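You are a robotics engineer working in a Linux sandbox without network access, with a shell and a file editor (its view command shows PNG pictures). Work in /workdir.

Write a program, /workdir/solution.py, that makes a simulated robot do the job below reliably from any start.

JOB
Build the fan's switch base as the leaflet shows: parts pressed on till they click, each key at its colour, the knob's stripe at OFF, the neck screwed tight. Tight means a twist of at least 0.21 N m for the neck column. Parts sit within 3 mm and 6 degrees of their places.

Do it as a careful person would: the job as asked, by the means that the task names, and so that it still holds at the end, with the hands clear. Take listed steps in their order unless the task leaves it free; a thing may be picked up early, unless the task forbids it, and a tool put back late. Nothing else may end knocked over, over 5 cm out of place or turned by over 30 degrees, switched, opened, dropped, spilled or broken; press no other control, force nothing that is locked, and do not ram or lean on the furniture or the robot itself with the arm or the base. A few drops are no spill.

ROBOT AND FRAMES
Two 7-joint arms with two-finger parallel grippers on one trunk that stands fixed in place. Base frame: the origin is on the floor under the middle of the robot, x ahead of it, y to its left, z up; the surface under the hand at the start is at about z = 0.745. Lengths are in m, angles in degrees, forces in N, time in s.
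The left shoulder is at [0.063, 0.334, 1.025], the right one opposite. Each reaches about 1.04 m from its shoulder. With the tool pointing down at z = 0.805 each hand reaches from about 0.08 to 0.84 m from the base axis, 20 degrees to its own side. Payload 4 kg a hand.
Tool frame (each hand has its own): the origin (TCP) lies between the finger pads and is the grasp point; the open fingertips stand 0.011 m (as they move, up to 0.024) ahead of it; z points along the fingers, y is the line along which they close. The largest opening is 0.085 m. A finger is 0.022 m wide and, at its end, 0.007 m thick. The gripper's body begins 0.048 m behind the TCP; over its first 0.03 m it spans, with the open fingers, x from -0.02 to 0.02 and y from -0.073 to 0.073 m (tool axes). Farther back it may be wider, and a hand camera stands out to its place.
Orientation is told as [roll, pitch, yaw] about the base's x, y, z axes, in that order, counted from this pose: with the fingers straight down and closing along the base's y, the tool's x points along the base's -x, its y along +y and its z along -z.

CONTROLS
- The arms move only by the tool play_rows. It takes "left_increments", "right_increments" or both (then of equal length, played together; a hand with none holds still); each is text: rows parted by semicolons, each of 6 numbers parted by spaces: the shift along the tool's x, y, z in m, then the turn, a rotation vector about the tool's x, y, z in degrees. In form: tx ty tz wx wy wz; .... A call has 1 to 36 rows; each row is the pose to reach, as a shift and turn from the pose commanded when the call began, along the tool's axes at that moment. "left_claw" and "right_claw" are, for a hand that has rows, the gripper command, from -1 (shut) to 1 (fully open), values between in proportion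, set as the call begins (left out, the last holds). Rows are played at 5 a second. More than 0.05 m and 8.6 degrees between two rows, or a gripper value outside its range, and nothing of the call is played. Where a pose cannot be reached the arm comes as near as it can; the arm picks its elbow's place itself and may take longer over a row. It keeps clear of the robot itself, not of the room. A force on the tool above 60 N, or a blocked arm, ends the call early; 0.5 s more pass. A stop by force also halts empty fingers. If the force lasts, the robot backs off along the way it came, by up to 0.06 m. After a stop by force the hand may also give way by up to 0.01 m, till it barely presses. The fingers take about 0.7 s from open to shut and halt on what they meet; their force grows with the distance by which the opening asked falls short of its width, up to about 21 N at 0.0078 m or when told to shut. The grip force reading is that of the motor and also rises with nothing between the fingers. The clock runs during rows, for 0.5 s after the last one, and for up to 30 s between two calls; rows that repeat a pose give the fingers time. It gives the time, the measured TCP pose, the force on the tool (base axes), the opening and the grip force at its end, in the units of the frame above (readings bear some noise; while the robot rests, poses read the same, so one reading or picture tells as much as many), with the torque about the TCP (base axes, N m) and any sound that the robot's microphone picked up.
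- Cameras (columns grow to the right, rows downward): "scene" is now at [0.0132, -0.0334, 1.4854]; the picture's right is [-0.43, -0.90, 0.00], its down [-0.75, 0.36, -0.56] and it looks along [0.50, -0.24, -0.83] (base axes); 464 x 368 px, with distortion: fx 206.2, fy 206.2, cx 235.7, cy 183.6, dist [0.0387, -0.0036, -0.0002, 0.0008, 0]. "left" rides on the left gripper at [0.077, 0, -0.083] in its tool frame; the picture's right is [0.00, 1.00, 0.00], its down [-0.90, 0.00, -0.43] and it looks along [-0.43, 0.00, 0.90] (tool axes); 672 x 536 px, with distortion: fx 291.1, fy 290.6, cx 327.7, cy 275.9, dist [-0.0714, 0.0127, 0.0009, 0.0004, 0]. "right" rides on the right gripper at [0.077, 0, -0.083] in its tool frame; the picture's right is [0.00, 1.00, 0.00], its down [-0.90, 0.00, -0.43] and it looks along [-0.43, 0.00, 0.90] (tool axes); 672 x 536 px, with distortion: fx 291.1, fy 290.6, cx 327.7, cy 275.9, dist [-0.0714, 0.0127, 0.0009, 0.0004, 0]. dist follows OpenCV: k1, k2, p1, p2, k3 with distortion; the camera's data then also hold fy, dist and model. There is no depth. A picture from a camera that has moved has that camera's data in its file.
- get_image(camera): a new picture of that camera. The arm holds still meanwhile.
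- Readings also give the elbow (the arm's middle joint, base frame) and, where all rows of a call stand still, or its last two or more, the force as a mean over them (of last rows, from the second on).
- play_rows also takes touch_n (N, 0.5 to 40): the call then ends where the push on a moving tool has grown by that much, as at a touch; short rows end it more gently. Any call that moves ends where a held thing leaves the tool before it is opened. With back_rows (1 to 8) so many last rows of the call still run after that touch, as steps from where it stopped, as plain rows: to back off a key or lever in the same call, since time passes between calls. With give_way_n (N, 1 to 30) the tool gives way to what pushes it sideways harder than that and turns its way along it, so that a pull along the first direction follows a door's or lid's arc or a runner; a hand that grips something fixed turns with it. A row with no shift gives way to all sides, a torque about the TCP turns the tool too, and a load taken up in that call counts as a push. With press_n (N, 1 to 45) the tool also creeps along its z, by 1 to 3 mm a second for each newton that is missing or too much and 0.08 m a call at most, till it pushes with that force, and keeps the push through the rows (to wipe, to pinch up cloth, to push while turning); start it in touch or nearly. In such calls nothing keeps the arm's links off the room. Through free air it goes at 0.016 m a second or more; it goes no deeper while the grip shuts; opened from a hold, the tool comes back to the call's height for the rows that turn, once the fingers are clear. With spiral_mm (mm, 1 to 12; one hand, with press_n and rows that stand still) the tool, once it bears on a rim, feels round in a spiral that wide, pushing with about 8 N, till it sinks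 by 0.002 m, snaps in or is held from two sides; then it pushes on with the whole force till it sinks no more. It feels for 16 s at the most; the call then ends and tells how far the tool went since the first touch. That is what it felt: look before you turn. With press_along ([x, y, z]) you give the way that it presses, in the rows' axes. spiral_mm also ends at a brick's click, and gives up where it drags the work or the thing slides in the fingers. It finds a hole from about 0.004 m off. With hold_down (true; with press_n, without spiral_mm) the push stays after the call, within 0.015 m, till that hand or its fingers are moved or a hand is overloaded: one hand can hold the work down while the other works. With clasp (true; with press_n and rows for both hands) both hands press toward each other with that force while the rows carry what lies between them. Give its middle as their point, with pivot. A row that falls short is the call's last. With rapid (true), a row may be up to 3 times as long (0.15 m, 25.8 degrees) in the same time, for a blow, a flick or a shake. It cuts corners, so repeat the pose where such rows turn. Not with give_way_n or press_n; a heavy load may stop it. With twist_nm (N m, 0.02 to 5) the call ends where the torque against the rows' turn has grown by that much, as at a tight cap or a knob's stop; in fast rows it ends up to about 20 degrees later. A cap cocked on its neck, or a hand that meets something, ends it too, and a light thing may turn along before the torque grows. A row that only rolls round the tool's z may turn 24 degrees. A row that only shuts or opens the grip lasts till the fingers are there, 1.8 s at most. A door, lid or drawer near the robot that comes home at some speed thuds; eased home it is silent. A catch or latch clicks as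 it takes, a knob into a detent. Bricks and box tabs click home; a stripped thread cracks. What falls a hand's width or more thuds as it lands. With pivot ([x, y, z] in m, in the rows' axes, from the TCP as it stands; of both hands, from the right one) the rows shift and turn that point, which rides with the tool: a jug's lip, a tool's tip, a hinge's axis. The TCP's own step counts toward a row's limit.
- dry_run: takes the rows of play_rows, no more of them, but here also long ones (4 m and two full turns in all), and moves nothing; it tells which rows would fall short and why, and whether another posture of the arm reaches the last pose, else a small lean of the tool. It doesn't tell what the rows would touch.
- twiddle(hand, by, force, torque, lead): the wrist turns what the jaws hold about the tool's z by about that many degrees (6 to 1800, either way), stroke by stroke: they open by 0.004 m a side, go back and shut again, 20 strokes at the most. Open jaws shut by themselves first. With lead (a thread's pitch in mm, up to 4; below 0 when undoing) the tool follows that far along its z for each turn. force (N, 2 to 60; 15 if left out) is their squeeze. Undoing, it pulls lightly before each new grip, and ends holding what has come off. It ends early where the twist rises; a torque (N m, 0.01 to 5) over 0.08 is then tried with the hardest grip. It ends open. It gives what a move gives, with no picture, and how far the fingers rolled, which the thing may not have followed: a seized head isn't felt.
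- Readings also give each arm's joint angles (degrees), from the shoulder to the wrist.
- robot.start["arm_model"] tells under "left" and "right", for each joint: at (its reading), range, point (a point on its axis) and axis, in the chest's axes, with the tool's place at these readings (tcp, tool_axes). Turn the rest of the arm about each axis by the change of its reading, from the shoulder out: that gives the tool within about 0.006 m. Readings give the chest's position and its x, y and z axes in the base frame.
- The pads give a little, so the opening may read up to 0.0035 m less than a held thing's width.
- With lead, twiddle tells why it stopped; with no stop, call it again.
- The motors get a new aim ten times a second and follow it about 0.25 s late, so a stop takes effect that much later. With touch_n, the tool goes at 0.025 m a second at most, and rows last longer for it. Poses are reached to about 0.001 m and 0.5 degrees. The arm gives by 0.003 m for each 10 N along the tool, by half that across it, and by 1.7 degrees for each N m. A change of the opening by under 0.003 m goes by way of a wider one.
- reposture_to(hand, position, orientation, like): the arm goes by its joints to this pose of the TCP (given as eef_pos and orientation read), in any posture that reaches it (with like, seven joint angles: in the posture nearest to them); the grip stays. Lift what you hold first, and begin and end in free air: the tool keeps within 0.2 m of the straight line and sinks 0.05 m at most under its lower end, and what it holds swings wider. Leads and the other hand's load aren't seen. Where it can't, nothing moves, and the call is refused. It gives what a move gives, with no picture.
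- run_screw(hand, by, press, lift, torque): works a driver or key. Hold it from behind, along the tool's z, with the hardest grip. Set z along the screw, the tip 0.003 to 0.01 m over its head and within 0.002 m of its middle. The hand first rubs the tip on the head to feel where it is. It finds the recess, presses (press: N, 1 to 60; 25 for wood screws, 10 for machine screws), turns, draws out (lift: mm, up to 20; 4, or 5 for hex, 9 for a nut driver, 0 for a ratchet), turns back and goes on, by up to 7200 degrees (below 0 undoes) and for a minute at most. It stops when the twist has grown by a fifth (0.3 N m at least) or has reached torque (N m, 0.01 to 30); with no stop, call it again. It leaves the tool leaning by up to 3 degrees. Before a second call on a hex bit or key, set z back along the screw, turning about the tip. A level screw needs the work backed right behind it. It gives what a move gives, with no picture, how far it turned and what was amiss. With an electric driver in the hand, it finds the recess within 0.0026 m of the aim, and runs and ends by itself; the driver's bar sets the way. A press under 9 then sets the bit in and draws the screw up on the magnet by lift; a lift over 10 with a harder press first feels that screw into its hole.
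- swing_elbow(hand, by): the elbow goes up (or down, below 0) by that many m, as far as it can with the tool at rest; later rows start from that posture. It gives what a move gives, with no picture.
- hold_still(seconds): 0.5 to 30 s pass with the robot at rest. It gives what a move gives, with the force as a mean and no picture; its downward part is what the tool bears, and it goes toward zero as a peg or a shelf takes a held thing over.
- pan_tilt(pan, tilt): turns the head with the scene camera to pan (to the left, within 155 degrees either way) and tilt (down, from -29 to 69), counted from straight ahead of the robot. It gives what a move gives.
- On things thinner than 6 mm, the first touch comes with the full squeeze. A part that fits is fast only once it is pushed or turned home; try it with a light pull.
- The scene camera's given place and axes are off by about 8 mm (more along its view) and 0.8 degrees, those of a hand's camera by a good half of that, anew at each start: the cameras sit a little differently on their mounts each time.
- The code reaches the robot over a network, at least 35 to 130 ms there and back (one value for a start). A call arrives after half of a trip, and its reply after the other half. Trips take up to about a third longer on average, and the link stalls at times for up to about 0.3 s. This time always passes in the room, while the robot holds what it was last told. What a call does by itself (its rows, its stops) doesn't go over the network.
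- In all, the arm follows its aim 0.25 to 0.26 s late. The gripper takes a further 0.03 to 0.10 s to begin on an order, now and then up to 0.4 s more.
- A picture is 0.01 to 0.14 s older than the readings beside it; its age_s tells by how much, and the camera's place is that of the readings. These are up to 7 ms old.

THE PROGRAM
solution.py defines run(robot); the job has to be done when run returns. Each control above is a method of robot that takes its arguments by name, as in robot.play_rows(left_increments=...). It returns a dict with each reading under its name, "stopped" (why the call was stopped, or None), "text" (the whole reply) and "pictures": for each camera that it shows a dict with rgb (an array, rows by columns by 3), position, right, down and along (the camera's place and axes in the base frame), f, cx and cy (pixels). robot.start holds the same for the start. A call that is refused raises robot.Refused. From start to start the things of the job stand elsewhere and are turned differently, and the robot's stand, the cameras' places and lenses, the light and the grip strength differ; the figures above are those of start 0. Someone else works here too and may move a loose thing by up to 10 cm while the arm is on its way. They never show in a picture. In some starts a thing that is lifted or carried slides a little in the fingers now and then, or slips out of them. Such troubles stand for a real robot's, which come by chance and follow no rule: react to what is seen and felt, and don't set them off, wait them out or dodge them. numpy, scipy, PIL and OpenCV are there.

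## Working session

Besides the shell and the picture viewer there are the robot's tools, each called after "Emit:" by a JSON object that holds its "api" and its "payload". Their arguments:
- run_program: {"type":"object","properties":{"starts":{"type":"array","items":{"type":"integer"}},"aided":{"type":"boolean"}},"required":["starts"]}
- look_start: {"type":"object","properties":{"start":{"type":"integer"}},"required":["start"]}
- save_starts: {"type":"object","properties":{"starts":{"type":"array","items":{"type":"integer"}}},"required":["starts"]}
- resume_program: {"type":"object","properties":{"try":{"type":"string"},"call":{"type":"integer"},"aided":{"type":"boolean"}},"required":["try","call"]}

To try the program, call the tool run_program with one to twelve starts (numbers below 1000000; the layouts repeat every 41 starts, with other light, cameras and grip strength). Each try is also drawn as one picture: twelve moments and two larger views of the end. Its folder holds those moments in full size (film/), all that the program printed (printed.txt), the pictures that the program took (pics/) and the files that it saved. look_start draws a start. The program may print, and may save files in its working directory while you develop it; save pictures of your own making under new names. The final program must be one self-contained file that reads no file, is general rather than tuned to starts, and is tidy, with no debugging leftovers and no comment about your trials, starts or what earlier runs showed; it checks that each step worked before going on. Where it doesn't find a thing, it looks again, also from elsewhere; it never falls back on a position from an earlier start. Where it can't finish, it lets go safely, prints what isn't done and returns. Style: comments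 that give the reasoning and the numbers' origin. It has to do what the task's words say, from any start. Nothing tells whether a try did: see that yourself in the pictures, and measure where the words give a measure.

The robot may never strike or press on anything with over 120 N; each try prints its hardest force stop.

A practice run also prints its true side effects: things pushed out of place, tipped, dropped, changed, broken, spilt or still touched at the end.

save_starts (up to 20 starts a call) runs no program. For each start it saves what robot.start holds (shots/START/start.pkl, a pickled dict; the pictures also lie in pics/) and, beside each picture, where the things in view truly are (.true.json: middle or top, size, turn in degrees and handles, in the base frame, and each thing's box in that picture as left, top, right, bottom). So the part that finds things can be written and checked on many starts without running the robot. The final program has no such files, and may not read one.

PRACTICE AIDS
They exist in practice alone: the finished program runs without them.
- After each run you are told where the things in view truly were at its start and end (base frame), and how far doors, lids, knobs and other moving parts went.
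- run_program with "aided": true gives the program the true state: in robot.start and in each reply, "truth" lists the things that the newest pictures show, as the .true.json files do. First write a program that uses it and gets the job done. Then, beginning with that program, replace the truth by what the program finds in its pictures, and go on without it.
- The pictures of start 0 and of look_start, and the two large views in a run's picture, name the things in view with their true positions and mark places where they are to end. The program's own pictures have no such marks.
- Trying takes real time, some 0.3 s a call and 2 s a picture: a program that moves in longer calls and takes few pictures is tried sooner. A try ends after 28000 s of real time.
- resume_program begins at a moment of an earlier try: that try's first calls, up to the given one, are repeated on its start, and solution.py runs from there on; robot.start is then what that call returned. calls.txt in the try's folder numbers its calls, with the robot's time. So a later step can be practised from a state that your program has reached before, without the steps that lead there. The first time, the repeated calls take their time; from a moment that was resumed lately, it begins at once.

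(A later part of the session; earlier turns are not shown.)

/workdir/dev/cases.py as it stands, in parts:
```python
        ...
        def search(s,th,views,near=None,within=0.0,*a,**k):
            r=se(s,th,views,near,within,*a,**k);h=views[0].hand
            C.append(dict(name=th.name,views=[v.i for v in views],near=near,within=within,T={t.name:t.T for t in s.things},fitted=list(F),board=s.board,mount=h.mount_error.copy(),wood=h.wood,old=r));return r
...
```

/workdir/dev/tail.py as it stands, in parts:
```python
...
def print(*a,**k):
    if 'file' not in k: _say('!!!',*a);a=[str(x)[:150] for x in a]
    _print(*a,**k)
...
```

```bash
cd /workdir; grep -n "===\|!!!" runs/030_start50/steps.txt; awk '/=== switch block/{f=1} f' runs/030_start50/steps.txt | head -110 | cut -c1-210
```

```text
36: 21    34 === weight
68: 37    80 === capacitor
115: 64   125 === switch block
153: 87   165 !!! switch block: the arm did not get where it should (out of reach)
170: 95   179 !!! switch block: it is no longer where it was
235:131   239 !!! switch block: it is not in its place
256:141   257 !!! switch block: the fingers did not close on its faces
299:165   297 !!! switch block: it slipped out of the fingers
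319:175   312 !!! switch block: it slipped out of the fingers
349:191   339 !!! Stopped: the switch block could not be fitted.
352:192   343 !!! Not fitted: switch block, timer, panel, neck, red key, white key, yellow key, blue key, knob, lens.
 64   125 === switch block
 64   125  -- take
 65   129   play_ x13 {'claw': 1.0} p=[561.7  51.4 866.2] F=[ 0.4 -0.2  0. ] w=85.0 q6,7=46,-109 sw=-20 rk=0.26  
 66   129   picture 23
 66   129     search switch block n=1 w=0.012 -> 0.81 at [581.9   2.6 773.6] yaw 72.5 tilt 0 | ERR [-0.1  0.6 -0.4] dyaw 0.5 true tilt 0
 66   129    spot switch block same=True at [581.7   2.5 774.5] yaw 72.4 tilt 0 | ERR [-0.3  0.5  0.5] dyaw 0.4 true tilt 0
 66   129    grasp UP w=20 open=36 lean=15 skew=0 cost=6.0 tip=[-1.   0.   5.1] room=5.8
 67   131   repos x1  p=[561.7  51.4 866. ] F=[-0.2 -0.8 -0.9] w=85.0 q6,7=44,-119 sw=-9 rk=0.26  
 68   133   play_ x7 {'claw': -0.15294117647058825} p=[583.6   7.9 832. ] F=[-0.3  0.1  0.7] w=36.5 q6,7=89,-138 sw=-19 rk=0.26  
 69   133   picture 24
 69   133     search switch block n=2 w=0.012 -> 0.78 at [582.1   2.6 773.2] yaw 72.6 tilt 1 | ERR [ 0.1  0.6 -0.8] dyaw 0.6 true tilt 0
 69   133    spot switch block same=True at [581.9   2.3 774.5] yaw 72.6 tilt 0 | ERR [-0.1  0.3  0.5] dyaw 0.6 true tilt 0
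 70   137   play_ x13 {'touch_n': 4} p=[582.9   7.5 782.6] F=[-1.  -0.1 -0.3] w=36.5 q6,7=83,-138 sw=-19 rk=0.26  
 71   138   play_ x1 {'claw': -1.0} p=[583.2   7.4 783.6] F=[-1.  -0.8  0. ] w=20.2 q6,7=83,-138 sw=-19 rk=0.26  
 72   138   picture 25
 73   139   play_ x4  p=[583.7   6.9 809. ] F=[-0.3  0.2  0.5] w=20.2 q6,7=86,-138 sw=-19 rk=0.26  
 73   139  -- put_down
 74   141   play_ x8  p=[459.8  15.4 788.7] F=[-0.2 -0.2 -1.5] w=20.2 q6,7=64,-130 sw=-15 rk=0.26  
 75   144   play_ x12 {'touch_n': 2} p=[460.2  15.6 774.6] F=[0.4 0.  0.5] w=20.2 q6,7=62,-130 sw=-15 rk=0.26 TOUCH row 9  
 76   145   play_ x1 {'claw': -0.19529411764705884} p=[460.3  15.6 774.6] F=[-0.5 -0.1 -0.7] w=34.2 q6,7=62,-130 sw=-15 rk=0.26  
 77   147   play_ x6  p=[460.   16.5 823.5] F=[-0.2  0.4 -0.4] w=34.2 q6,7=68,-130 sw=-15 rk=0.26  
 77   147  -- take
 78   149   play_ x7 {'claw': 1.0} p=[410.   51.7 849.1] F=[-0.5  0.2  0.1] w=85.2 q6,7=28,-108 sw=-5 rk=0.26  
 79   149   picture 26
 79   149     search switch block n=1 w=0.012 -> 0.78 at [460.5  10.2 764.9] yaw 89.6 tilt 1 | ERR [ 0.5 -0.8 -0.1] dyaw -0.4 true tilt 0
 79   149    spot switch block same=True at [460.4  10.1 765.5] yaw 89.4 tilt 0 | ERR [ 0.4 -0.9  0.5] dyaw -0.6 true tilt 0
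 79   149    grasp SEAT w=20 open=36 lean=0 skew=0 cost=1.7 tip=[0. 0. 8.] room=30.0
 80   151   play_ x7 {'claw': -0.15294117647058825} p=[459.1   9.  820.5] F=[0.7 0.  0.3] w=36.5 q6,7=51,-120 sw=-9 rk=0.26  
 81   151   picture 27
 81   151     search switch block n=2 w=0.012 -> 0.77 at [460.5  10.3 765.2] yaw 89.4 tilt 0 | ERR [ 0.5 -0.7  0.2] dyaw -0.6 true tilt 0
 81   151    spot switch block same=True at [460.3  10.2 765.5] yaw 89.4 tilt 0 | ERR [ 0.3 -0.8  0.5] dyaw -0.6 true tilt 0
 82   155   play_ x12 {'touch_n': 4} p=[460.8  10.  777.9] F=[-0.2  0.9  0.9] w=36.5 q6,7=46,-119 sw=-9 rk=0.26  
 83   156   play_ x1 {'claw': -1.0} p=[460.8  10.  778. ] F=[0.1 1.1 1.2] w=20.1 q6,7=46,-120 sw=-9 rk=0.26  
 84   156   picture 28
 85   157   play_ x4  p=[460.6  10.9 803.8] F=[ 0.5  0.3 -0.4] w=20.1 q6,7=49,-120 sw=-10 rk=0.26  
 85   157  -- seat
 86   159   repos x1  p=[460.5  10.9 803.7] F=[ 0.2  0.6 -0.2] w=20.1 q6,7=52,-108 sw=-22 rk=0.26  
 87   165   play_ x27  p=[ 674.4 -279.   830.2] F=[-6.9 -2.1 24.6] w=5.3 q6,7=64,77 sw=14 rk=0.25  
 87   165 !!! switch block: the arm did not get where it should (out of reach)
 87   165  -- back_off
 88   167   play_ x5  p=[ 671.9 -277.9  853.3] F=[ 0.9  0.8 -0.7] w=4.8 q6,7=67,77 sw=14 rk=0.25  
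 89   169   play_ x35 {'touch_n': 2} p=[ 671.  -278.7  830.1] F=[ 0.7 -1.   0.2] w=4.8 q6,7=64,76 sw=14 rk=0.25 TOUCH row 7  
 90   170   play_ x1 {'claw': -0.5576470588235294} p=[ 671.8 -279.4  829.8] F=[-0.7 -0.5 -0.2] w=18.8 q6,7=64,76 sw=14 rk=0.25  
 91   171   play_ x5  p=[ 671.8 -278.5  875.9] F=[-0.7 -0.1  0. ] w=18.8 q6,7=70,77 sw=14 rk=0.25  
 91   171  -- take
 92   174   play_ x4 {'claw': 1.0} p=[ 652.6 -350.   894.9] F=[0.4 0.2 0.6] w=85.4 q6,7=47,88 sw=16 rk=0.18  
 93   174   picture 29
 93   174     search switch block n=1 w=0.012 -> 0.70 at [ 677.8 -286.6  784.3] yaw -93.5 tilt 1 | ERR [ 3.8 -1.6 -6.7] dyaw -3.5 true tilt 0
 93   174     search switch block n=1 w=0.13 -> 0.71 at [ 678.2 -286.6  784.4] yaw -93.7 tilt 1 | ERR [ 4.2 -1.6 -6.6] dyaw -3.7 true tilt 0
 93   174    spot switch block same=False at [ 677.9 -286.5  784.5] yaw -93.3 tilt 0 | ERR [ 3.9 -1.5 -6.5] dyaw -3.3 true tilt 0
 93   174    grasp SEAT w=43 open=47 lean=0 skew=0 cost=3.0 tip=[ 0. -3. 28.] room=15.8
 94   179   play_ x14 {'claw': 0.10588235294117632} p=[ 675.3 -286.3  843.6] F=[ 0.3 -0.3  0.2] w=47.1 q6,7=65,-3 sw=-4 rk=0.26  
 95   179   picture 30
 95   179     search switch block n=2 w=0.012 -> 0.74 at [ 665.1 -285.   786.5] yaw 88.6 tilt 1 | ERR [-8.9 -0.  -4.5] dyaw 178.6 true tilt 0
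 95   179    spot switch block same=False at [ 664.9 -284.8  784.5] yaw 88.4 tilt 0 | ERR [-9.1  0.2 -6.5] dyaw 178.4 true tilt 0
 95   179 !!! switch block: it is no longer where it was
 95   179  -- back_off
 96   181   play_ x5  p=[ 675.2 -287.5  884.1] F=[0.1 0.4 0. ] w=47.1 q6,7=71,-4 sw=-4 rk=0.26  
 96   181  -- take
 97   184   play_ x5 {'claw': 1.0} p=[ 584.4 -283.6  851.3] F=[0.3 0.6 0. ] w=85.2 q6,7=29,-2 sw=-2 rk=0.26  
 98   184   picture 31
 98   184     search switch block n=1 w=0.012 -> 0.69 at [ 677.9 -284.   785.7] yaw -87.6 tilt 2 | ERR [ 3.9  1.  -5.3] dyaw 2.4 true tilt 0
 98   184     search switch block n=1 w=0.13 -> 0.64 at [ 676.  -284.   786.1] yaw -89.8 tilt 1 | ERR [ 2.   1.  -4.9] dyaw 0.2 true tilt 0
 98   184    spot switch block same=False at [ 677.7 -283.9  784.5] yaw -87.9 tilt 0 | ERR [ 3.7  1.1 -6.5] dyaw 2.1 true tilt 0
 98   184    grasp SEAT w=43 open=47 lean=0 skew=0 cost=2.7 tip=[ 0. -3. 28.] room=18.7
 99   188   play_ x5 {'claw': 0.10588235294117632} p=[ 675.3 -284.2  845.4] F=[ 0.6 -0.7  0.4] w=47.3 q6,7=65,0 sw=-3 rk=0.26  
100   188   picture 32
100   188     search switch block n=2 w=0.012 -> 0.71 at [ 671.4 -285.9  785.7] yaw -89.9 tilt 2 | ERR [-2.6 -0.9 -5.3] dyaw 0.1 true tilt 0
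100   188    spot switch block same=False at [ 671.2 -285.6  784.5] yaw -89.9 tilt 0 | ERR [-2.8 -0.6 -6.5] dyaw 0.1 true tilt 0
100   188    grasp SEAT w=43 open=47 lean=0 skew=0 cost=2.7 tip=[ 0. -3. 28.] room=16.1
101   191   play_ x3 {'claw': 0.10588235294117632} p=[ 668.2 -286.2  845.7] F=[-0.5  0.9  0.2] w=47.3 q6,7=65,-1 sw=-3 rk=0.26  
102   191   picture 33
102   191     search switch block n=3 w=0.012 -> 0.75 at [ 671.4 -285.6  785.6] yaw -89.9 tilt 2 | ERR [-2.6 -0.6 -5.4] dyaw 0.1 true tilt 0
102   191    spot switch block same=True at [ 671.3 -285.6  784.5] yaw -89.8 tilt 0 | ERR [-2.7 -0.6 -6.5] dyaw 0.2 true tilt 0
103   195   play_ x8 {'touch_n': 4} p=[ 669.5 -285.2  816.7] F=[ 0.3 -0.1  0.5] w=47.3 q6,7=61,-1 sw=-3 rk=0.26 TOUCH row 8  
104   196   play_ x1 {'claw': -1.0} p=[ 669.5 -285.2  816.8] F=[ 0.  -0.3  0.3] w=42.6 q6,7=61,-1 sw=-3 rk=0.26  
105   196   picture 34
106   197   play_ x4  p=[ 669.6 -285.5  841.6] F=[-0.9  0.1 -0.3] w=42.6 q6,7=64,-1 sw=-3 rk=0.26  
106   197  -- seat
107   198   play_ x3  p=[ 669.2 -279.7  832.8] F=[ 0.3 -0.1 -0.2] w=42.6 q6,7=63,-2 sw=-3 rk=0.26  
108   198   picture 35
108   198    hold ok=True n=390 moved [0. 0. 1.] [0. 0. 0.] at [ 671.  -279.5  799.5] yaw -90.2 tilt 0 | ERR [-3.  -0.5 -7.5] dyaw 0.8 true tilt 1
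108   198    foot share 0.64 at [ 713.6 -279.6  785. ] yaw -89.9 tilt 0 | ERR [ 0.6  0.4 -0. ] dyaw 0.1 true tilt 0
109   200   play_ x4 {'touch_n': 2.5} p=[ 669.3 -279.5  828.9] F=[ 0.8 -0.2 -0.5] w=42.6 q6,7=63,-2 sw=-3 rk=0.26  
110   203   play_ x9 {'touch_n': 2.5} p=[ 669.7 -279.9  817.3] F=[-0.1 -0.3  0.3] w=42.6 q6,7=61,-2 sw=-3 rk=0.26 TOUCH row 8  
110   203    sink True off [-0.1 -0.2 -0.5]
111   205   play_ x10 {'touch_n': np.float64(11.7)} p=[ 669.8 -279.5  816.9] F=[-0.6  0.6  1.3] w=42.6 q6,7=61,-2 sw=-3 rk=0.26 TOUCH row 9  
112   208   play_ x11 {'touch_n': np.float64(14.7)} p=[ 669.9 -280.3  816.9] F=[-0.6  0.3 -0.1] w=42.6 q6,7=61,-2 sw=-3 rk=0.26 TOUCH row 10 
112   208    push 0 sprung False
112   208  -- finish
113   209   play_ x1 {'claw': 0.33176470588235274} p=[ 669.9 -280.3  816.8] F=[0.9 0.5 0.3] w=56.8 q6,7=61,-2 sw=-3 rk=0.26  
114   210   play_ x4  p=[ 669.4 -280.   846.7] F=[-0.1  0.  -0.6] w=56.8 q6,7=64,-2 sw=-3 rk=0.26  
115   210   picture 36
115   210    foot share 0.59 at [ 713.7 -279.7  785. ] yaw -90.0 tilt 0 | ERR [ 0.7  0.3 -0. ] dyaw 0.0 true tilt 0
115   210    edges 0.24 colours 0.75
115   210    inspect ok apart 0.5 at [ 671.4 -279.8  784.5] yaw -90.1 tilt 0 | ERR [10.4  0.2  0.5] dyaw -0.1 true tilt 53
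115   210  -- press_home
116   212   play_ x3  p=[ 668.9 -294.   859.6] F=[ 0.3 -0.6 -1.1] w=56.8 q6,7=66,-1 sw=-3 rk=0.26  
117   214   play_ x4 {'claw': -1.0} p=[ 668.2 -293.9  857. ] F=[-0.3  0.2 -0.7] w=0.2 q6,7=66,-0 sw=-3 rk=0.26  
118   215   play_ x4  p=[ 669.  -295.1  835. ] F=[0.1 0.1 0.3] w=0.2 q6,7=64,-0 sw=-3 rk=0.26  
119   218   play_ x12 {'touch_n': 1.5} p=[ 668.7 -294.4  823.9] F=[ 0.3  0.2 -0.1] w=0.2 q6,7=62,-0 sw=-3 rk=0.26  
120   221   play_ x12 {'touch_n': 16} p=[ 669.5 -294.5  814.8] F=[-2.5  0.9  7.8] w=0.2 q6,7=61,-0 sw=-3 rk=0.26  
121   223   play_ x10 {'touch_n': np.float64(12.2)} p=[ 669.7 -294.6  814.8] F=[-0.9  0.4  2.5] w=0.2 q6,7=61,-0 sw=-3 rk=0.26 TOUCH row 8  
121   223    push 0 sprung False
122   224   play_ x4  p=[ 669.2 -294.7  849. ] F=[-0.4 -1.3  0.6] w=0.2 q6,7=65,-0 sw=-3 rk=0.26  
123   224   picture 37
123   224    foot share 0.58 at [ 713.6 -279.7  785. ] yaw -89.9 tilt 0 | ERR [ 0.6  0.3 -0. ] dyaw 0.1 true tilt 0
123   224    edges 0.17 colours 0.64
123   224    inspect ok apart 0.3 at [ 671.8 -279.7  784.5] yaw -89.8 tilt 0 | ERR [10.8  0.3  1.5] dyaw 0.2 true tilt 57
124   226   play_ x3  p=[ 668.  -294.3  860.4] F=[-0.2 -0.3 -0.6] w=0.2 q6,7=66,-0 sw=-3 rk=0.26  
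```

View /workdir/runs/030_start50/film.png

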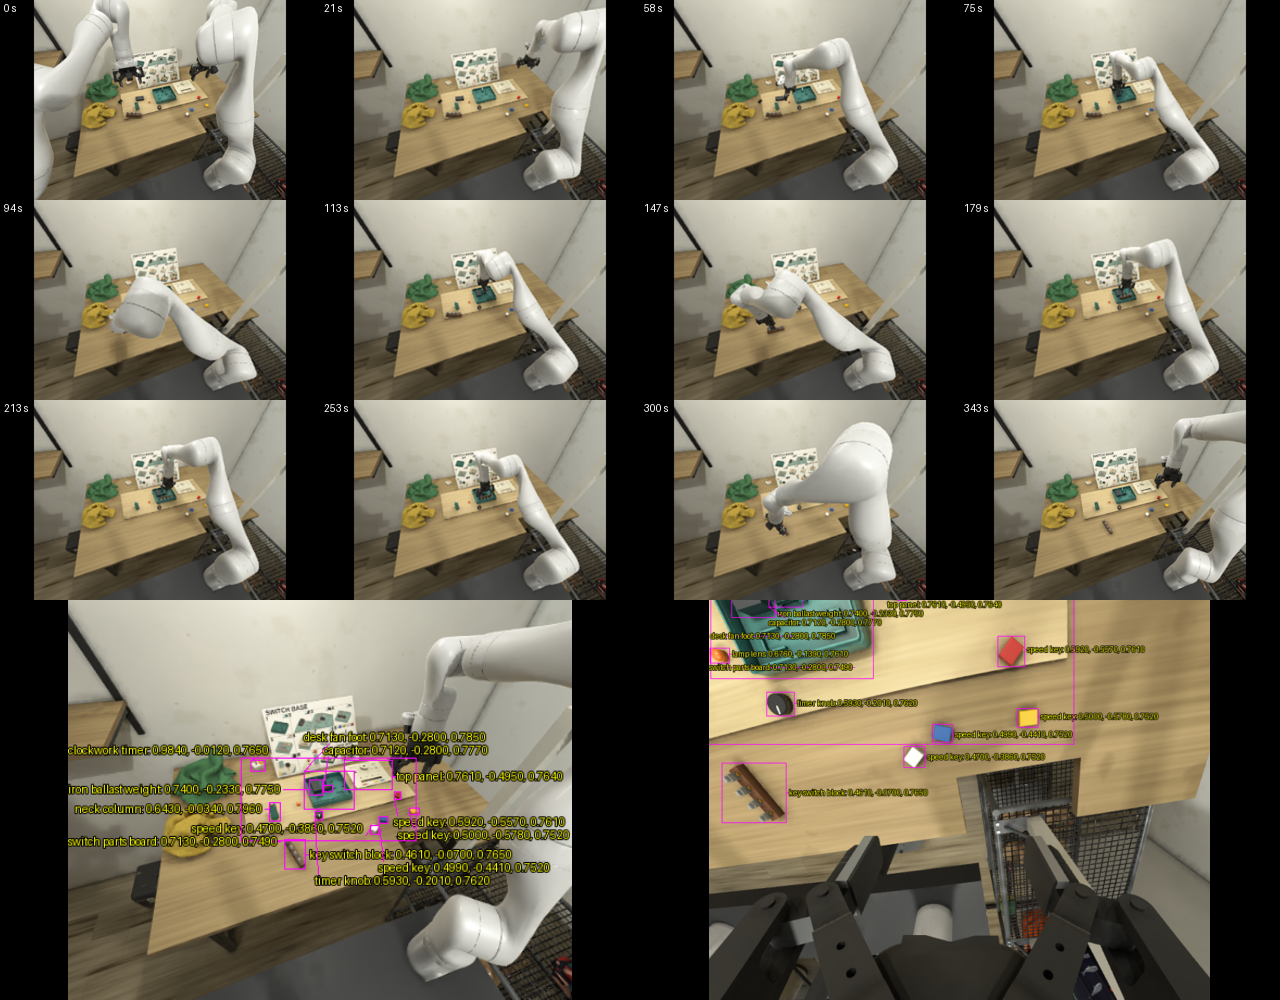

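```bash
cd /workdir; awk '/=== switch block/{f=1} f' runs/030_start50/steps.txt | sed -n '111,240p' | grep -v "search\|picture" | cut -c1-190; for d in runs/0{19,20,21,30}_*; do echo $d $(grep -c "hold ok" $d/steps.txt) $(grep -c slipped $d/steps.txt); grep "hold ok" $d/steps.txt | awk '{print}' | python3 -c "
import sys,re
for l in sys.stdin:
    m=re.search(r'ERR \[([^\]]*)\]',l)
    if m:
        v=[float(x) for x in m[1].split()]
        if abs(v[2])>1.8 or 'ok=False' in l: print('   ',l.strip()[:170])
"; done
```

```text
125   228   play_ x4 {'claw': -1.0} p=[ 668.3 -294.3  858. ] F=[ 0.2 -0.3  0.6] w=0.2 q6,7=66,-0 sw=-3 rk=0.26  
126   229   play_ x4  p=[ 668.5 -294.2  836.5] F=[1.1 0.3 0.2] w=0.2 q6,7=63,-1 sw=-3 rk=0.26  
127   232   play_ x12 {'touch_n': 1.5} p=[ 668.6 -294.5  822.9] F=[0.4 0.4 0.2] w=0.2 q6,7=62,-1 sw=-3 rk=0.26  
128   235   play_ x14 {'touch_n': np.float64(19.8)} p=[ 668.6 -294.   813.9] F=[-0.8  0.3 10.2] w=0.2 q6,7=60,-1 sw=-3 rk=0.26  
129   238   play_ x12 {'touch_n': np.float64(15.8)} p=[ 668.8 -294.1  812.5] F=[0.8 0.  2.5] w=0.2 q6,7=59,-1 sw=-3 rk=0.26 TOUCH row 11 
129   238    push 0 sprung False
130   239   play_ x4  p=[ 667.9 -293.9  846.9] F=[-1.1  0.3 -0.4] w=0.2 q6,7=64,-1 sw=-3 rk=0.26  
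131   239    foot share 0.58 at [ 713.6 -279.6  785. ] yaw -90.0 tilt 0 | ERR [ 0.6  0.4 -0. ] dyaw 0.0 true tilt 0
131   239    edges 0.17 colours 0.53
131   239 !!! switch block: it is not in its place
131   239  -- back_off
132   242   play_ x5  p=[ 668.8 -294.9  885.6] F=[-0.7 -0.2 -0.9] w=0.2 q6,7=69,-1 sw=-3 rk=0.26  
132   242  -- take
133   244   play_ x5 {'claw': 1.0} p=[ 590.8 -280.   853.3] F=[-0.6 -1.   0.7] w=85.2 q6,7=30,-4 sw=-2 rk=0.26  
134   244    spot switch block same=False at [ 659.6 -279.6  774. ] yaw 90.0 tilt 90 | ERR [-2.4  0.4 -7. ] dyaw -180.0 true tilt 67
134   244    grasp LYING w=43 open=47 lean=90 skew=0 cost=15.3 tip=[ 0.  0. 31.] room=-2.7
135   246   play_ x4 {'claw': 0.10588235294117632} p=[ 648.4 -278.9  826.6] F=[ 0.6  0.4 -0.2] w=47.6 q6,7=60,-2 sw=-2 rk=0.26  
136   246    spot switch block same=False at [ 661.7 -279.7  776.8] yaw 89.4 tilt 75 | ERR [-0.3  0.3 -4.2] dyaw 179.4 true tilt 67
136   246    grasp LYING w=43 open=85 lean=90 skew=4 cost=16.7 tip=[-0.5 -0.  33. ] room=4.2
137   249   play_ x4 {'claw': 1.0} p=[ 655.2 -279.9  831.2] F=[0.8 0.  0.1] w=85.3 q6,7=89,1 sw=-1 rk=0.26  
138   249    spot switch block same=True at [ 662.2 -279.7  777.6] yaw 90.1 tilt 75 | ERR [ 0.2  0.3 -3.4] dyaw -179.9 true tilt 67 (1.9s)
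139   253   play_ x8 {'touch_n': 4} p=[ 654.8 -280.4  802.9] F=[0.6 0.4 0.7] w=85.3 q6,7=86,1 sw=-2 rk=0.26  
140   255   play_ x1 {'claw': -1.0} p=[ 658.2 -280.6  803.8] F=[4.6 0.6 1. ] w=0.0 q6,7=86,1 sw=-2 rk=0.26  
141   257   play_ x1 {'claw': 1.0} p=[ 657.9 -280.9  804.2] F=[0.1 0.2 0.7] w=85.5 q6,7=86,1 sw=-2 rk=0.26  
141   257 !!! switch block: the fingers did not close on its faces
141   257  -- back_off
142   259   play_ x5  p=[ 656.  -279.9  843.1] F=[-0.5  0.4  0. ] w=85.5 q6,7=90,1 sw=-2 rk=0.26  
142   259  -- take
143   261   play_ x6 {'claw': 1.0} p=[ 581.7 -280.4  846.6] F=[0.8 0.3 0.6] w=85.5 q6,7=28,-4 sw=-2 rk=0.26  
144   261    spot switch block same=False at [ 664.3 -271.9  774. ] yaw 89.8 tilt 90 | ERR [ 1.3  0.1 -7. ] dyaw -179.2 true tilt 79
144   261    grasp LYING w=43 open=53 lean=90 skew=0 cost=15.3 tip=[ 0.  0. 31.] room=1.3
145   264   play_ x4 {'claw': 0.24705882352941178} p=[ 654.1 -270.8  825.6] F=[ 0.6 -0.3  0.2] w=53.2 q6,7=61,-3 sw=-2 rk=0.26  
146   264    spot switch block same=True at [ 664.2 -272.1  774. ] yaw 89.8 tilt 90 | ERR [ 1.2 -0.1 -7. ] dyaw -179.2 true tilt 79
147   267   play_ x8 {'touch_n': 4} p=[ 652.3 -272.2  799.5] F=[-0.6 -0.5 -0.3] w=53.2 q6,7=57,-3 sw=-2 rk=0.26 TOUCH row 8  
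148   269   play_ x1 {'claw': -1.0} p=[ 652.5 -272.1  800.7] F=[-1.5 -0.2  2.5] w=43.2 q6,7=57,-3 sw=-2 rk=0.26  
150   270   play_ x4  p=[ 652.  -272.   823.8] F=[ 0.3  0.2 -0.8] w=43.2 q6,7=60,-3 sw=-2 rk=0.26  
150   270  -- put_down
151   274   play_ x15  p=[456.5 -38.5 795.7] F=[-0.1  0.1  0.3] w=43.2 q6,7=45,-93 sw=-15 rk=0.26  
152   277   play_ x12 {'touch_n': 2} p=[457.7 -38.3 778. ] F=[ 0.2  0.2 -0.1] w=43.2 q6,7=43,-92 sw=-15 rk=0.26 TOUCH row 11 
153   278   play_ x1 {'claw': 0.3458823529411763} p=[457.6 -38.4 778. ] F=[ 0.4  0.  -0.3] w=56.5 q6,7=43,-92 sw=-15 rk=0.26  
154   279   play_ x4  p=[458.  -37.9 808.2] F=[ 0.1  0.  -0.4] w=56.5 q6,7=47,-93 sw=-15 rk=0.26  
154   279  -- take
155   281   play_ x5 {'claw': 1.0} p=[409.8   1.5 827.6] F=[-0.1 -0.3 -0.4] w=85.0 q6,7=29,-98 sw=-16 rk=0.26  
156   281    spot switch block same=False at [460.1 -47.3 755. ] yaw 15.5 tilt 90 | ERR [ 0.1 -0.3 -0. ] dyaw -179.5 true tilt 90
156   281    grasp UP w=43 open=53 lean=52 skew=0 cost=10.3 tip=[ 0. -4. 28.] room=30.0
157   284   repos x1  p=[409.9   1.1 827.9] F=[ 0.1  0.4 -0.8] w=85.0 q6,7=29,-118 sw=-6 rk=0.26  
158   286   play_ x7 {'claw': 0.24705882352941178} p=[454.9 -26.2 806. ] F=[ 0.7 -0.6 -1. ] w=52.6 q6,7=74,-130 sw=-17 rk=0.26  
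159   286    spot switch block same=True at [460.  -47.3 755. ] yaw 15.4 tilt 90 | ERR [ 0.  -0.3 -0. ] dyaw -179.6 true tilt 90
160   290   play_ x8 {'touch_n': 4} p=[454.9 -26.4 777. ] F=[-0.1  0.2 -0.3] w=52.6 q6,7=71,-131 sw=-18 rk=0.26  
161   291   play_ x1 {'claw': -1.0} p=[454.7 -26.1 777.3] F=[-0.3 -0.9  2.5] w=40.6 q6,7=71,-132 sw=-18 rk=0.26  
163   293   play_ x4  p=[454.2 -26.6 802.4] F=[ 0.4  0.3 -0.1] w=40.6 q6,7=73,-130 sw=-18 rk=0.26  
163   293  -- put_down
164   294   repos x1  p=[454.4 -26.9 802.4] F=[-0.5 -0.5 -0.8] w=40.6 q6,7=72,-122 sw=-30 rk=0.26  
165   297   play_ x16  p=[463.2 -41.2 821.8] F=[ 1.3 -0.2 -1. ] w=0.1 q6,7=43,-82 sw=-6 rk=0.26 stopped in row 11 (right hand): the held thing left the tool; the commanded pose is now the me
165   297 !!! switch block: it slipped out of the fingers
165   297  -- back_off
166   298   play_ x5  p=[461.4 -39.5 861.3] F=[-0.5 -0.1 -0.6] w=0.1 q6,7=49,-85 sw=-6 rk=0.26  
166   298  -- take
167   300   play_ x5 {'claw': 1.0} p=[411.9   2.7 872.7] F=[-0.4 -0.3  0.2] w=85.1 q6,7=30,-95 sw=-9 rk=0.26  
168   300    spot switch block same=False at [459.6 -43.1 765.5] yaw -166.7 tilt 0 | ERR [0.6 0.9 0.5] dyaw 0.3 true tilt 0
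168   300    grasp SEAT w=20 open=36 lean=0 skew=0 cost=1.7 tip=[0. 0. 8.] room=30.0
169   304   play_ x12 {'claw': -0.15294117647058825} p=[457.  -42.  820.9] F=[ 0.1 -0.7  0.3] w=36.1 q6,7=46,-26 sw=4 rk=0.26  
170   304    spot switch block same=True at [459.7 -43.6 765.5] yaw -166.8 tilt 0 | ERR [0.7 0.4 0.5] dyaw 0.2 true tilt 0
171   307   play_ x12 {'touch_n': 4} p=[458.9 -43.3 778.4] F=[-0.7  0.   0.8] w=36.1 q6,7=40,-26 sw=4 rk=0.26  
172   308   play_ x1 {'claw': -1.0} p=[458.8 -43.3 778.4] F=[-0.7 -0.3  0.4] w=20.0 q6,7=40,-26 sw=4 rk=0.26  
174   310   play_ x4  p=[458.8 -42.2 803.6] F=[-0.5 -0.4  0.2] w=20.0 q6,7=43,-26 sw=4 rk=0.26  
174   310  -- seat
175   312   play_ x14  p=[ 561.4 -160.6  831.1] F=[ 1.1 -2.1  1.2] w=0.0 q6,7=53,21 sw=12 rk=0.26 stopped in row 8 (right hand): the held thing left the tool; the commanded pose is now the m
175   312 !!! switch block: it slipped out of the fingers
175   312  -- back_off
176   313   play_ x5  p=[ 559.3 -157.2  870.9] F=[-0.9 -0.5 -0.4] w=0.0 q6,7=58,21 sw=12 rk=0.26  
176   313  -- take
177   315   play_ x5 {'claw': 1.0} p=[ 514.9 -221.8  887.2] F=[ 0.1 -1.   0.2] w=85.4 q6,7=31,37 sw=11 rk=0.24  
178   315    spot switch block same=False at [479.9 -74.5 755. ] yaw -158.8 tilt 90 | ERR [ 0.9  0.5 -0. ] dyaw 0.2 true tilt 90
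179   317   play_ x6 {'claw': 1.0} p=[ 439.5 -144.5  821.8] F=[-0.2 -0.7  0.7] w=85.4 q6,7=19,30 sw=13 rk=0.26  
180   317    spot switch block same=True at [479.5 -74.3 755. ] yaw -158.8 tilt 90 | ERR [ 0.5  0.7 -0. ] dyaw 0.2 true tilt 90
180   317    grasp UP w=43 open=53 lean=60 skew=0 cost=10.3 tip=[ 0.  -2.4 29.1] room=21.6
181   322   play_ x19 {'claw': 0.24705882352941178} p=[487.6 -93.1 807.1] F=[-0.1 -0.1 -0.3] w=53.1 q6,7=50,-53 sw=3 rk=0.26  
182   322    spot switch block same=True at [479.4 -74.6 755. ] yaw -158.8 tilt 90 | ERR [ 0.4  0.4 -0. ] dyaw 0.2 true tilt 90
183   326   play_ x8 {'touch_n': 4} p=[486.2 -92.3 776.9] F=[-0.5 -0.7 -0.2] w=53.1 q6,7=46,-51 sw=4 rk=0.26  
184   327   play_ x1 {'claw': -1.0} p=[486.4 -92.5 777.2] F=[-1.1 -0.5  0.2] w=42.9 q6,7=46,-51 sw=4 rk=0.26  
186   329   play_ x4  p=[486.4 -92.2 801.1] F=[-0.7  0.2 -1. ] w=42.9 q6,7=49,-53 sw=4 rk=0.26  
186   329  -- put_down
187   330   repos x1  p=[486.4 -92.6 800.7] F=[ 0.   0.4 -0.7] w=42.9 q6,7=44,-64 sw=15 rk=0.25  
188   334   play_ x16  p=[454.8 -48.6 798.8] F=[0.2 0.1 0.4] w=42.9 q6,7=90,-135 sw=-22 rk=0.26  
189   337   play_ x12 {'touch_n': 2} p=[455.  -48.5 784.7] F=[-0.2 -0.4 -0.3] w=42.9 q6,7=89,-136 sw=-22 rk=0.26 TOUCH row 9  
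190   338   play_ x1 {'claw': 0.3388235294117645} p=[455.  -48.5 784.7] F=[-0.1  0.   0.8] w=56.6 q6,7=89,-136 sw=-22 rk=0.26  
191   339   play_ x4  p=[454.1 -47.4 817.2] F=[ 0.  -0.5  0. ] w=56.6 q6,7=91,-134 sw=-22 rk=0.26  
191   339 !!! Stopped: the switch block could not be fitted.
191   339  -- withdraw
192   343   play_ x14 {'claw': 1.0} p=[ 462.8 -455.1 1023.7] F=[ 1.2  1.7 -0.7] w=84.8 q6,7=73,-2 sw=12 rk=0.19  
192   343 !!! Not fitted: switch block, timer, panel, neck, red key, white key, yellow key, blue key, knob, lens.
runs/019_start33 9 1
    109   199    hold ok=True moved [0.8 0.  0.3] [0. 0. 0.] share 0.50 at [ 570.2 -280.2  799.4] yaw -90.2 tilt 0 | ERR [ 0.2 -0.2  4.4] dyaw -0.2 true tilt 0
runs/019_start37 1 0
runs/019_start39 1 0
runs/020_start33 4 0
runs/021_start66 10 0
runs/021_start67 9 0
runs/021_start71 3 0
runs/021_start72 21 0
    178   442    hold ok=False n=45 moved [-3.   0.   0.6] [0. 7. 0.] at [ 621.5 -345.9  820.8] yaw 88.1 tilt 7 | ERR [ 0.5  0.1 -0.2] dyaw 0.1 true tilt 0
    312   787    hold ok=True n=35 moved [-3.  0.  3.] [0. 0. 0.] at [ 621.6 -291.7  820.2] yaw 88.1 tilt 0 | ERR [-0.4 -2.7 -2.8] dyaw 0.1 true tilt 180
runs/030_start46 13 0
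    179   471    hold ok=False n=38 moved [-2.1  0.   0. ] [0. 4. 0.] at [ 667.9 -323.5  822.1] yaw 90.4 tilt 4 | ERR [-0.1  0.5  0.1] dyaw 0.4 true tilt 0
runs/030_start50 3 2
    108   198    hold ok=True n=390 moved [0. 0. 1.] [0. 0. 0.] at [ 671.  -279.5  799.5] yaw -90.2 tilt 0 | ERR [-3.  -0.5 -7.5] dyaw 0.8 true tilt 1
runs/030_start52 13 0
runs/030_start71 12 0
```

```bash
cd /workdir; cat src/40_scene.py
```

```text
# ----------------------------------------------------------------------------------------------
# Finding things: try many poses against the colours in the pictures, then fit the best to the edges
# ----------------------------------------------------------------------------------------------
AREA = np.array([[0.25, -0.9], [1.1, 0.3]])         # the part of the bench that the right arm can work on
REACH = 1.02                                        # and how far from its shoulder, measured level
UNSURE = 0.35                                       # the score of a pose that no picture shows
FOUND, SURE = 0.55, 0.7
CLOTH = ("yellow", "green")                         # the clothes that lie on the bench
UPRIGHT, OVERTURNED = np.eye(3), turn(EX, 180)
ON_SIDES = [turn(EX, 90), turn(EX, -90), turn(EY, 90), turn(EY, -90)]


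class Thing:
    """Something on the bench. `rests` are the ways in which it can lie, `period` the turn about its
    own z after which it looks the same (0 if it is round)."""

    def __init__(self, name, shape, rests=(UPRIGHT,), period=360):
        self.name, self.shape, self.rests, self.period = name, shape, rests, period
        self.T = None           # its pose, while it is known
        self.tint = shape.solids[0].tint
        self.carried = False    # once it has been, it may have dropped into the foot

    @property
    def middle(self):
        return apply(self.T, self.shape.middle)

    def resting(self, T):
        """The way of lying that this pose is nearest to. A round thing can lie on any line of its side."""
        up = T[2, :3]
        if self.period or abs(up[2]) > 0.7:
            return max([UPRIGHT, OVERTURNED] + ON_SIDES, key=lambda rest: rest[2] @ up)
        return align(up * [1, 1, 0], EZ)

    def likest(self, T, other):
        """Of the poses that look the same as T, the one nearest to the other."""
        spin, step = heading(T[:3, :3].T @ other[:3, 0]), self.period or 0.01
        return T @ pose(R=turn(EZ, step * round(spin / step)))

    def apart(self, T, lift=0.0):
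        """How far its farthest corner, lifted so, is from where the pose T would have it."""
        return np.linalg.norm(apply(self.T, self.shape.rough) + lift - apply(T, self.shape.rough), axis=1).max()


def grid(low, high, cell):
    return np.stack(np.meshgrid(*(np.arange(a, b, cell) for a, b in zip(low, high)), indexing="ij"), -1)


def at_height(xy, z):
    return np.concatenate([xy, np.broadcast_to(z, xy.shape[:-1])[..., None]], -1)


def place_all(poses, points):
    return points @ poses[:, :3, :3].transpose(0, 2, 1) + poses[:, None, :3, 3]


class Evidence:
    """What one picture says about one thing, given where the other things stand. Their pixels do
    not count against it, as they may hide it, nor for it if they are of its colour."""

    def __init__(self, view, thing, others):
        self.view, self.thing = view, thing
        cover = np.zeros(view.free.shape, np.uint8)
        for other in others:
            view.outline(apply(other.T, other.shape.corners), 2, cover)
        for other in others:
            alike = thing.tint == other.tint or other.shape is LEAFLET
            for piece in [other.shape] if alike else other.shape.solids + other.shape.marks:
                if alike or piece.tint in (thing.tint, "grey", None):
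                    view.outline(apply(other.T, piece.corners), 2, cover, 2)
        self.usable, self.bare = view.free & (cover < 2), view.free & (cover == 0)
        # Round the thing there should be wood, cloth or another thing, and least of all its own colour.
        odd = (255 - functools.reduce(np.maximum, map(view.tint, ("wood", "shade") + CLOTH))) // 2 * self.bare
        self.amiss = np.where(view.free, np.maximum(view.tint(thing.tint) * self.usable, odd), 50)

    def read(self, pixels, tint):
        """How well these pixels have the tint, and how far that is to be trusted (both 0 to 1)."""
        match = look_up(self.view.tint(tint), pixels) / 255 * look_up(self.usable, pixels)
        return match, np.maximum(look_up(self.bare, pixels), match)

    def weigh(self, poses):
        """For each pose: what speaks for it, and the share of it that the picture shows. The thing's
        colours inside its outline speak for it, anything amiss just outside against it."""
        view, shape = self.view, self.thing.shape
        points, normals, tints, shares = shape.paint
        sight = view.pose[:3, 3] - place_all(poses, shape.middle[None])[:, 0]
        facing = shares[(np.einsum("nij,ni->nj", poses[:, :3, :3], sight) @ SIGHTS.T).argmax(1)]
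        pixels = view.project(place_all(poses, points))
        # An upright face mirrors the bench, and may look just like the shadow at its foot.
        mirrors = (poses[:, 2, :3] @ normals.T < 0.5) * look_up(view.tint("shade"), pixels) / 255
        gain, shown = 0, 0
        for k in set(tints):
            match, trust = self.read(pixels[:, tints == k], list(TINTS)[k])
            match = np.maximum(match, 0.8 * mirrors[:, tints == k] * (self.thing.tint in ("dark", "brown")) * (trust == 1))
            gain += (facing[:, tints == k] * trust * (match - UNSURE)).sum(1)
            shown += (facing[:, tints == k] * trust).sum(1)
        corners = view.project(place_all(poses, shape.rough))
        ways = circle(1, n=16)
        hull = np.take_along_axis(corners, (corners @ ways.T).argmax(1)[..., None], 1)
        hull += ways * np.maximum(2.5, 0.15 * shape.radius * view.f / np.linalg.norm(sight, axis=1))[:, None, None]
        sides = np.roll(hull, -1, 1) - hull
        beyond = np.mean([look_up(self.amiss, hull + s * sides) for s in (0.17, 0.5, 0.83)], 0) / 255
        lengths = np.linalg.norm(sides, axis=2)
        framed = (facing * look_up(view.free, pixels)).sum(1)
        return gain - shown * (beyond * lengths).sum(1) / lengths.sum(1), 0.6 * shown + 0.4 * framed


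def score(evidence, poses):
    """How well each pose agrees with all the pictures: about 0.9 for the true one."""
    middle = apply(poses[0], evidence[0].thing.shape.middle)
    weights = np.array([1 / np.linalg.norm(e.view.pose[:3, 3] - middle) for e in evidence])
    gain, shown = np.tensordot(weights / weights.max(), np.array([e.weigh(poses) for e in evidence]), 1)
    return UNSURE + gain / (shown + 0.1)


class Scene:
    """What is known of the bench."""

    def __init__(self, foot, others):
        self.foot, self.things = foot, [foot] + others
        self.deck = 10 * MM                                     # the height of the foot's floor, later of its panel
        self.board = None
        self.cloth = np.zeros((0, 3))                           # points on the clothes
        self.bench, self.beyond = np.zeros((0, 2)), np.zeros((0, 2))     # points on bare wood, and off the bench

    def others(self, *left_out):
        return [thing for thing in self.things if thing.T is not None and thing not in left_out]

    def off_board(self, xy):
        """How far these points lie beyond the board's edge (below 0 on it), and the way out there."""
        if self.board is None:
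            return np.ones(xy.shape[:-1]), np.broadcast_to(EX, xy.shape[:-1] + (3,))
        sides = BOARD.solids[0]
        beyond = apply(inv(self.board), at_height(xy, TABLE)) @ sides.normals[:4].T - sides.offsets[:4]
        return beyond.max(-1), sides.normals[beyond.argmax(-1)] @ self.board[:3, :3].T

    def floor(self, xy, pad=0.0):
        return TABLE + BOARD_THICKNESS * (self.off_board(xy)[0] < pad)

    def support(self, thing, xy):
        """The height at which the thing would come to rest at these points."""
        if not thing.carried:
            return self.floor(xy)
        in_foot = np.abs(apply(inv(self.foot.T), at_height(xy, TABLE))[..., :2]) < FOOT_HULL.hi[:2]
        return np.where(in_foot.all(-1), self.foot.T[2, 3] + self.deck, self.floor(xy))

    def settle(self, thing, turns, xy):
        """The poses in which a thing, turned so, comes to rest with its middle over these points.
        With its middle just past the board's edge it leans from there down to the bench."""
        shape = thing.shape
        corners = (shape.corners - shape.middle) @ turns.transpose(0, 2, 1)
        height = -corners[..., 2].min(1)
        beyond, out = self.off_board(xy)
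        along = np.einsum("nki,ni->nk", corners, out)
        along = np.where(corners[..., 2] < 3.2 * MM - height[:, None], along, 0)
        ahead, behind = along.max(1), -along.min(1)
        tilt = np.zeros(len(xy))
        for _ in range(4):
            run = beyond + ahead * np.cos(tilt) - height * np.sin(tilt)
            tilt = np.arctan2(BOARD_THICKNESS, np.maximum(run, 0.011)) * (beyond > 0) * (beyond < behind)
        turns = Rotation.from_rotvec(np.cross(EZ, out) * tilt[:, None]).as_matrix() @ turns
        poses = np.tile(np.eye(4), (len(xy), 1, 1))
        poses[:, :3, :3], poses[:, :2, 3] = turns, xy - (turns @ shape.middle)[:, :2]
        poses[:, 2, 3] = self.support(thing, xy) - (turns[:, 2] @ shape.corners.T).min(1)
        return poses

    def seeds(self, thing, evidence, low, high):
        """The places where a patch of the thing's colour and size stands out."""
        size = np.sort(thing.shape.hi - thing.shape.lo)
        cell = np.clip(size[1] / 6, 0.003, 0.012)
        places = grid(low, high, cell)
        places = at_height(places, np.maximum(self.support(thing, places), TABLE + BOARD_THICKNESS) + size[0] / 2)
        match, trust = np.sum([e.read(e.view.project(places), thing.tint) for e in evidence], 0)
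        plan, spot = (match / (trust + 0.3)).astype(np.float32), 0.3 * np.sqrt(size[1] * size[2]) / cell
        plan, long = cv2.GaussianBlur(plan, (0, 0), spot), int(4 * thing.shape.radius / cell) | 1
        # Whatever runs on for twice the thing's length is a wall or an edge.
        plan -= np.maximum(*(cv2.morphologyEx(plan, cv2.MORPH_OPEN, np.ones(line)) for line in ((1, long), (long, 1))))
        plan *= np.linalg.norm(places[..., :2] - evidence[0].view.hand.shoulder[:2], axis=2) < REACH
        peaks = (plan == cv2.dilate(plan, np.ones((int(4 * spot) | 1,) * 2))) & (plan > max(0.04, 0.25 * plan.max()))
        return places[peaks][np.argsort(-plan[peaks])[:7]]

    def guesses(self, thing, evidence, seed):
        """The best poses round a seed, one for each way of lying and each sector of its heading."""
        shape, rng, kept = thing.shape, np.random.default_rng(0), []
        span = 3 if shape.radius > 0.04 else 2         # on a long thing the seed may lie far from the middle
        spots = seed[:2] + grid((-span, -span), (span + 1, span + 1), 1).reshape(-1, 2) * 0.16 * shape.radius
        for rest in thing.rests:
            period = thing.period if abs(rest[2, 2]) > 0.5 else 360
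            for sector in range(0, max(period, 1), 90):
                yaws = np.arange(sector, sector + 90, 15) if period else np.zeros(1)
                kept.append([rest, np.c_[np.tile(spots, (len(yaws), 1)), np.repeat(yaws, len(spots))]])
        for round_ in range(4):         # keep the better half, and look closer round each one's best
            rests = np.concatenate([np.tile(rest, (len(tries), 1, 1)) for rest, tries in kept])
            tries = np.concatenate([tries for _, tries in kept])
            poses = self.settle(thing, Rotation.from_rotvec(np.radians(tries[:, 2:]) * EZ).as_matrix() @ rests, tries[:, :2])
            scores = score(evidence, poses)
            best = sorted((i[scores[i].argmax()] for i in np.split(np.arange(len(tries)), len(kept))), key=lambda i: -scores[i])
            best = [i for i in best[:max(6, len(best) // 2)] if scores[i] > scores[best[0]] - 0.25]
            if scores[best[0]] < UNSURE:
                break
            scatter = np.array([0.1 * shape.radius, 0.1 * shape.radius, 7]) / 1.7 ** round_
            kept = [[rests[i], tries[i] + np.r_[np.zeros((1, 3)), rng.normal(size=(39, 3))] * scatter] for i in best]
        return [(scores[i], poses[i]) for i in best]

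    def evidence(self, thing, views):
        return [Evidence(view, thing, self.others(thing)) for view in views]

    def search(self, thing, views, near=None, within=0.0):
        """The thing's best pose in these pictures and its score, or (None, 0)."""
        evidence, found = self.evidence(thing, views), []
        low, high = AREA if near is None else (near[:2] - within - thing.shape.radius, near[:2] + within + thing.shape.radius)
        for seed in self.seeds(thing, evidence, low, high):
            showing = nearest(evidence, seed, thing.shape.radius)
            found += [(s, T, showing) for s, T in self.guesses(thing, showing, seed)] if showing else []
        if thing.T is not None and (showing := nearest(evidence, thing.middle, thing.shape.radius)):
            found.append((score(showing, thing.T[None])[0] + 0.05, thing.T, showing))
        found.sort(key=lambda f: -f[0])

        def polished(T, showing):
            T, edges = self.refine(thing, T, [e.view for e in showing], (6, 4, 3, 2, 1.5, 1.5)[2 * (thing.shape.radius < 0.05):])
            colour = score(showing, T[None])[0]
            return colour + 0.6 * edges + 0.03 * (T[2, 2] > 0.7), T, colour, showing        # in doubt, a thing stands upright

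        fits = [polished(T, showing) for s, T, showing in found[:6] if s > max(found[0][0] - 0.15, UNSURE)]
        if not fits:
            return None, 0
        _, T, _, showing = max(fits, key=lambda f: f[0])
        if thing.period == 360:         # the other way round it has much the same outline
            fits.append(polished(turned(T, turn(thing.resting(T)[2] @ T[:3, :3].T, 180), apply(T, thing.shape.middle)), showing))
        return max(fits, key=lambda f: f[0])[1:3]

    def find_leaflet(self, foot, views):
        """Its lower edge is a line as long as the sheet with wood before it and paper behind."""
        best = (0.25, None)
        for yaw in range(-30, 31, 2):
            frame = pose(np.r_[foot.T[:2, 3], TABLE], foot.T[:3, :3] @ turn(EZ, yaw))
            places = apply(frame, at_height(grid((-0.5, 0.06), (0.5, 0.36), 0.004), 0.0))
            seen = [(view, view.project(places)) for view in views]
            count = sum(view.shows(pixels) for view, pixels in seen) + 0.1
            wood, paper = (sum(look_up(view.tint(tint), pixels) / 255 * view.shows(pixels) for view, pixels in seen) / count
                           for tint in ("wood", "white"))
            edge = (wood[:, :-3] * paper[:, 3:]).astype(np.float32)
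            line = 3 * cv2.blur(edge, (1, 105), borderType=cv2.BORDER_CONSTANT) - 2 * cv2.blur(edge, (1, 125), borderType=cv2.BORDER_CONSTANT)
            i, j = np.unravel_index(line.argmax(), line.shape)
            best = max(best, (line[i, j], pose(places[i, j + 2], frame[:3, :3])), key=lambda b: b[0])
        if best[1] is not None:
            return fit(LEAFLET, best[1], views, (8, 5, 3, 2), (10, 5, 0, 0, 0, 2), axes=best[1][:3, :3])[0]

    def map_bench(self, views):
        """Tell bare wood from cloth and from the void beyond the bench's edges."""
        places = at_height(grid(AREA[0] - 0.05, AREA[1] + 0.15, 0.01), TABLE + BOARD_THICKNESS / 2)
        wood, cloth, count = np.zeros((3,) + places.shape[:2])
        for view in views:
            cover = np.zeros(view.free.shape, np.uint8)
            for thing in self.others():
                view.outline(apply(thing.T, thing.shape.corners), 4, cover)
            pixels = view.project(places)
            seen = look_up(view.free & (cover == 0), pixels)
            wood += seen * look_up(view.tint("wood"), pixels) / 255
            cloth += seen * np.max([look_up(view.tint(tint), pixels) for tint in CLOTH], 0) / 255
            count += seen
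        disc = cv2.getStructuringElement(cv2.MORPH_ELLIPSE, (3, 3))
        odd = cv2.morphologyEx((wood < 0.6 * count).astype(np.uint8), cv2.MORPH_OPEN, disc) > 0
        self.bench, self.beyond = places[::2, ::2, :2][(~odd & (count > 0))[::2, ::2]], places[odd][:, :2]
        # A heap of cloth is up to 0.11 m high, and no steeper than about 50 degrees from its rim.
        heap = cv2.morphologyEx((cloth > 0.5 * count).astype(np.uint8), cv2.MORPH_OPEN, disc)
        inward = 0.01 * cv2.distanceTransform(heap, cv2.DIST_L2, 3)
        self.cloth = at_height(places[..., :2], TABLE + np.minimum(0.005 + 1.2 * inward, 0.11))[heap > 0]

    def hiding(self, thing, T, *left_out):
        """The things near enough to hide some of this one."""
        return [(other.shape, other.T) for other in self.others(thing, *left_out)
                if np.linalg.norm(other.middle - T[:3, 3]) < other.shape.radius + thing.shape.radius + 0.05]

    def refine(self, thing, T, views, reaches, doubt=(3, 3, 1, 2, 2, 10)):
        return fit(thing.shape, T, views, reaches, doubt, self.hiding(thing, T))

    def measure(self, thing, T, views):
        """The last word on a pose. If the thing lies flat, its height and tilt are known better than
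        pictures can tell; otherwise (on the board's edge, on cloth) they are fitted too."""
        loose, share = self.refine(thing, T, views, (3, 2, 1.5, 1.5), (3, 3, 3, 5, 5, 10) if views[1:] else (3, 3, 1, 2, 2, 10))
        middle = apply(loose, thing.shape.middle)
        flat = self.settle(thing, (align(loose[:3, :3] @ thing.resting(loose)[2], EZ) @ loose[:3, :3])[None], middle[None, :2])[0]
        if angle(flat[2, :3], thing.resting(loose)[2]) < 0.1:
            flat, flat_share = self.refine(thing, flat, views, (3, 2, 1.5, 1.5), (3, 3, 0, 0, 0, 10))
            if flat_share > share - 0.08 - 0.17 * (angle(flat[2, :3], loose[2, :3]) < 10):
                return flat
        return loose


def nearest(evidence, place, radius, count=4):
    """The pictures that show this place best."""
    around = at_height(place[:2] + circle(0.7 * radius, n=8), place[2])
    worth = [e.view.shows(e.view.project(around)).mean() / np.linalg.norm(e.view.pose[:3, 3] - place) for e in evidence]
    return [evidence[i] for i in np.argsort(worth)[::-1][:count] if worth[i] > 0.3 * max(worth)]
```

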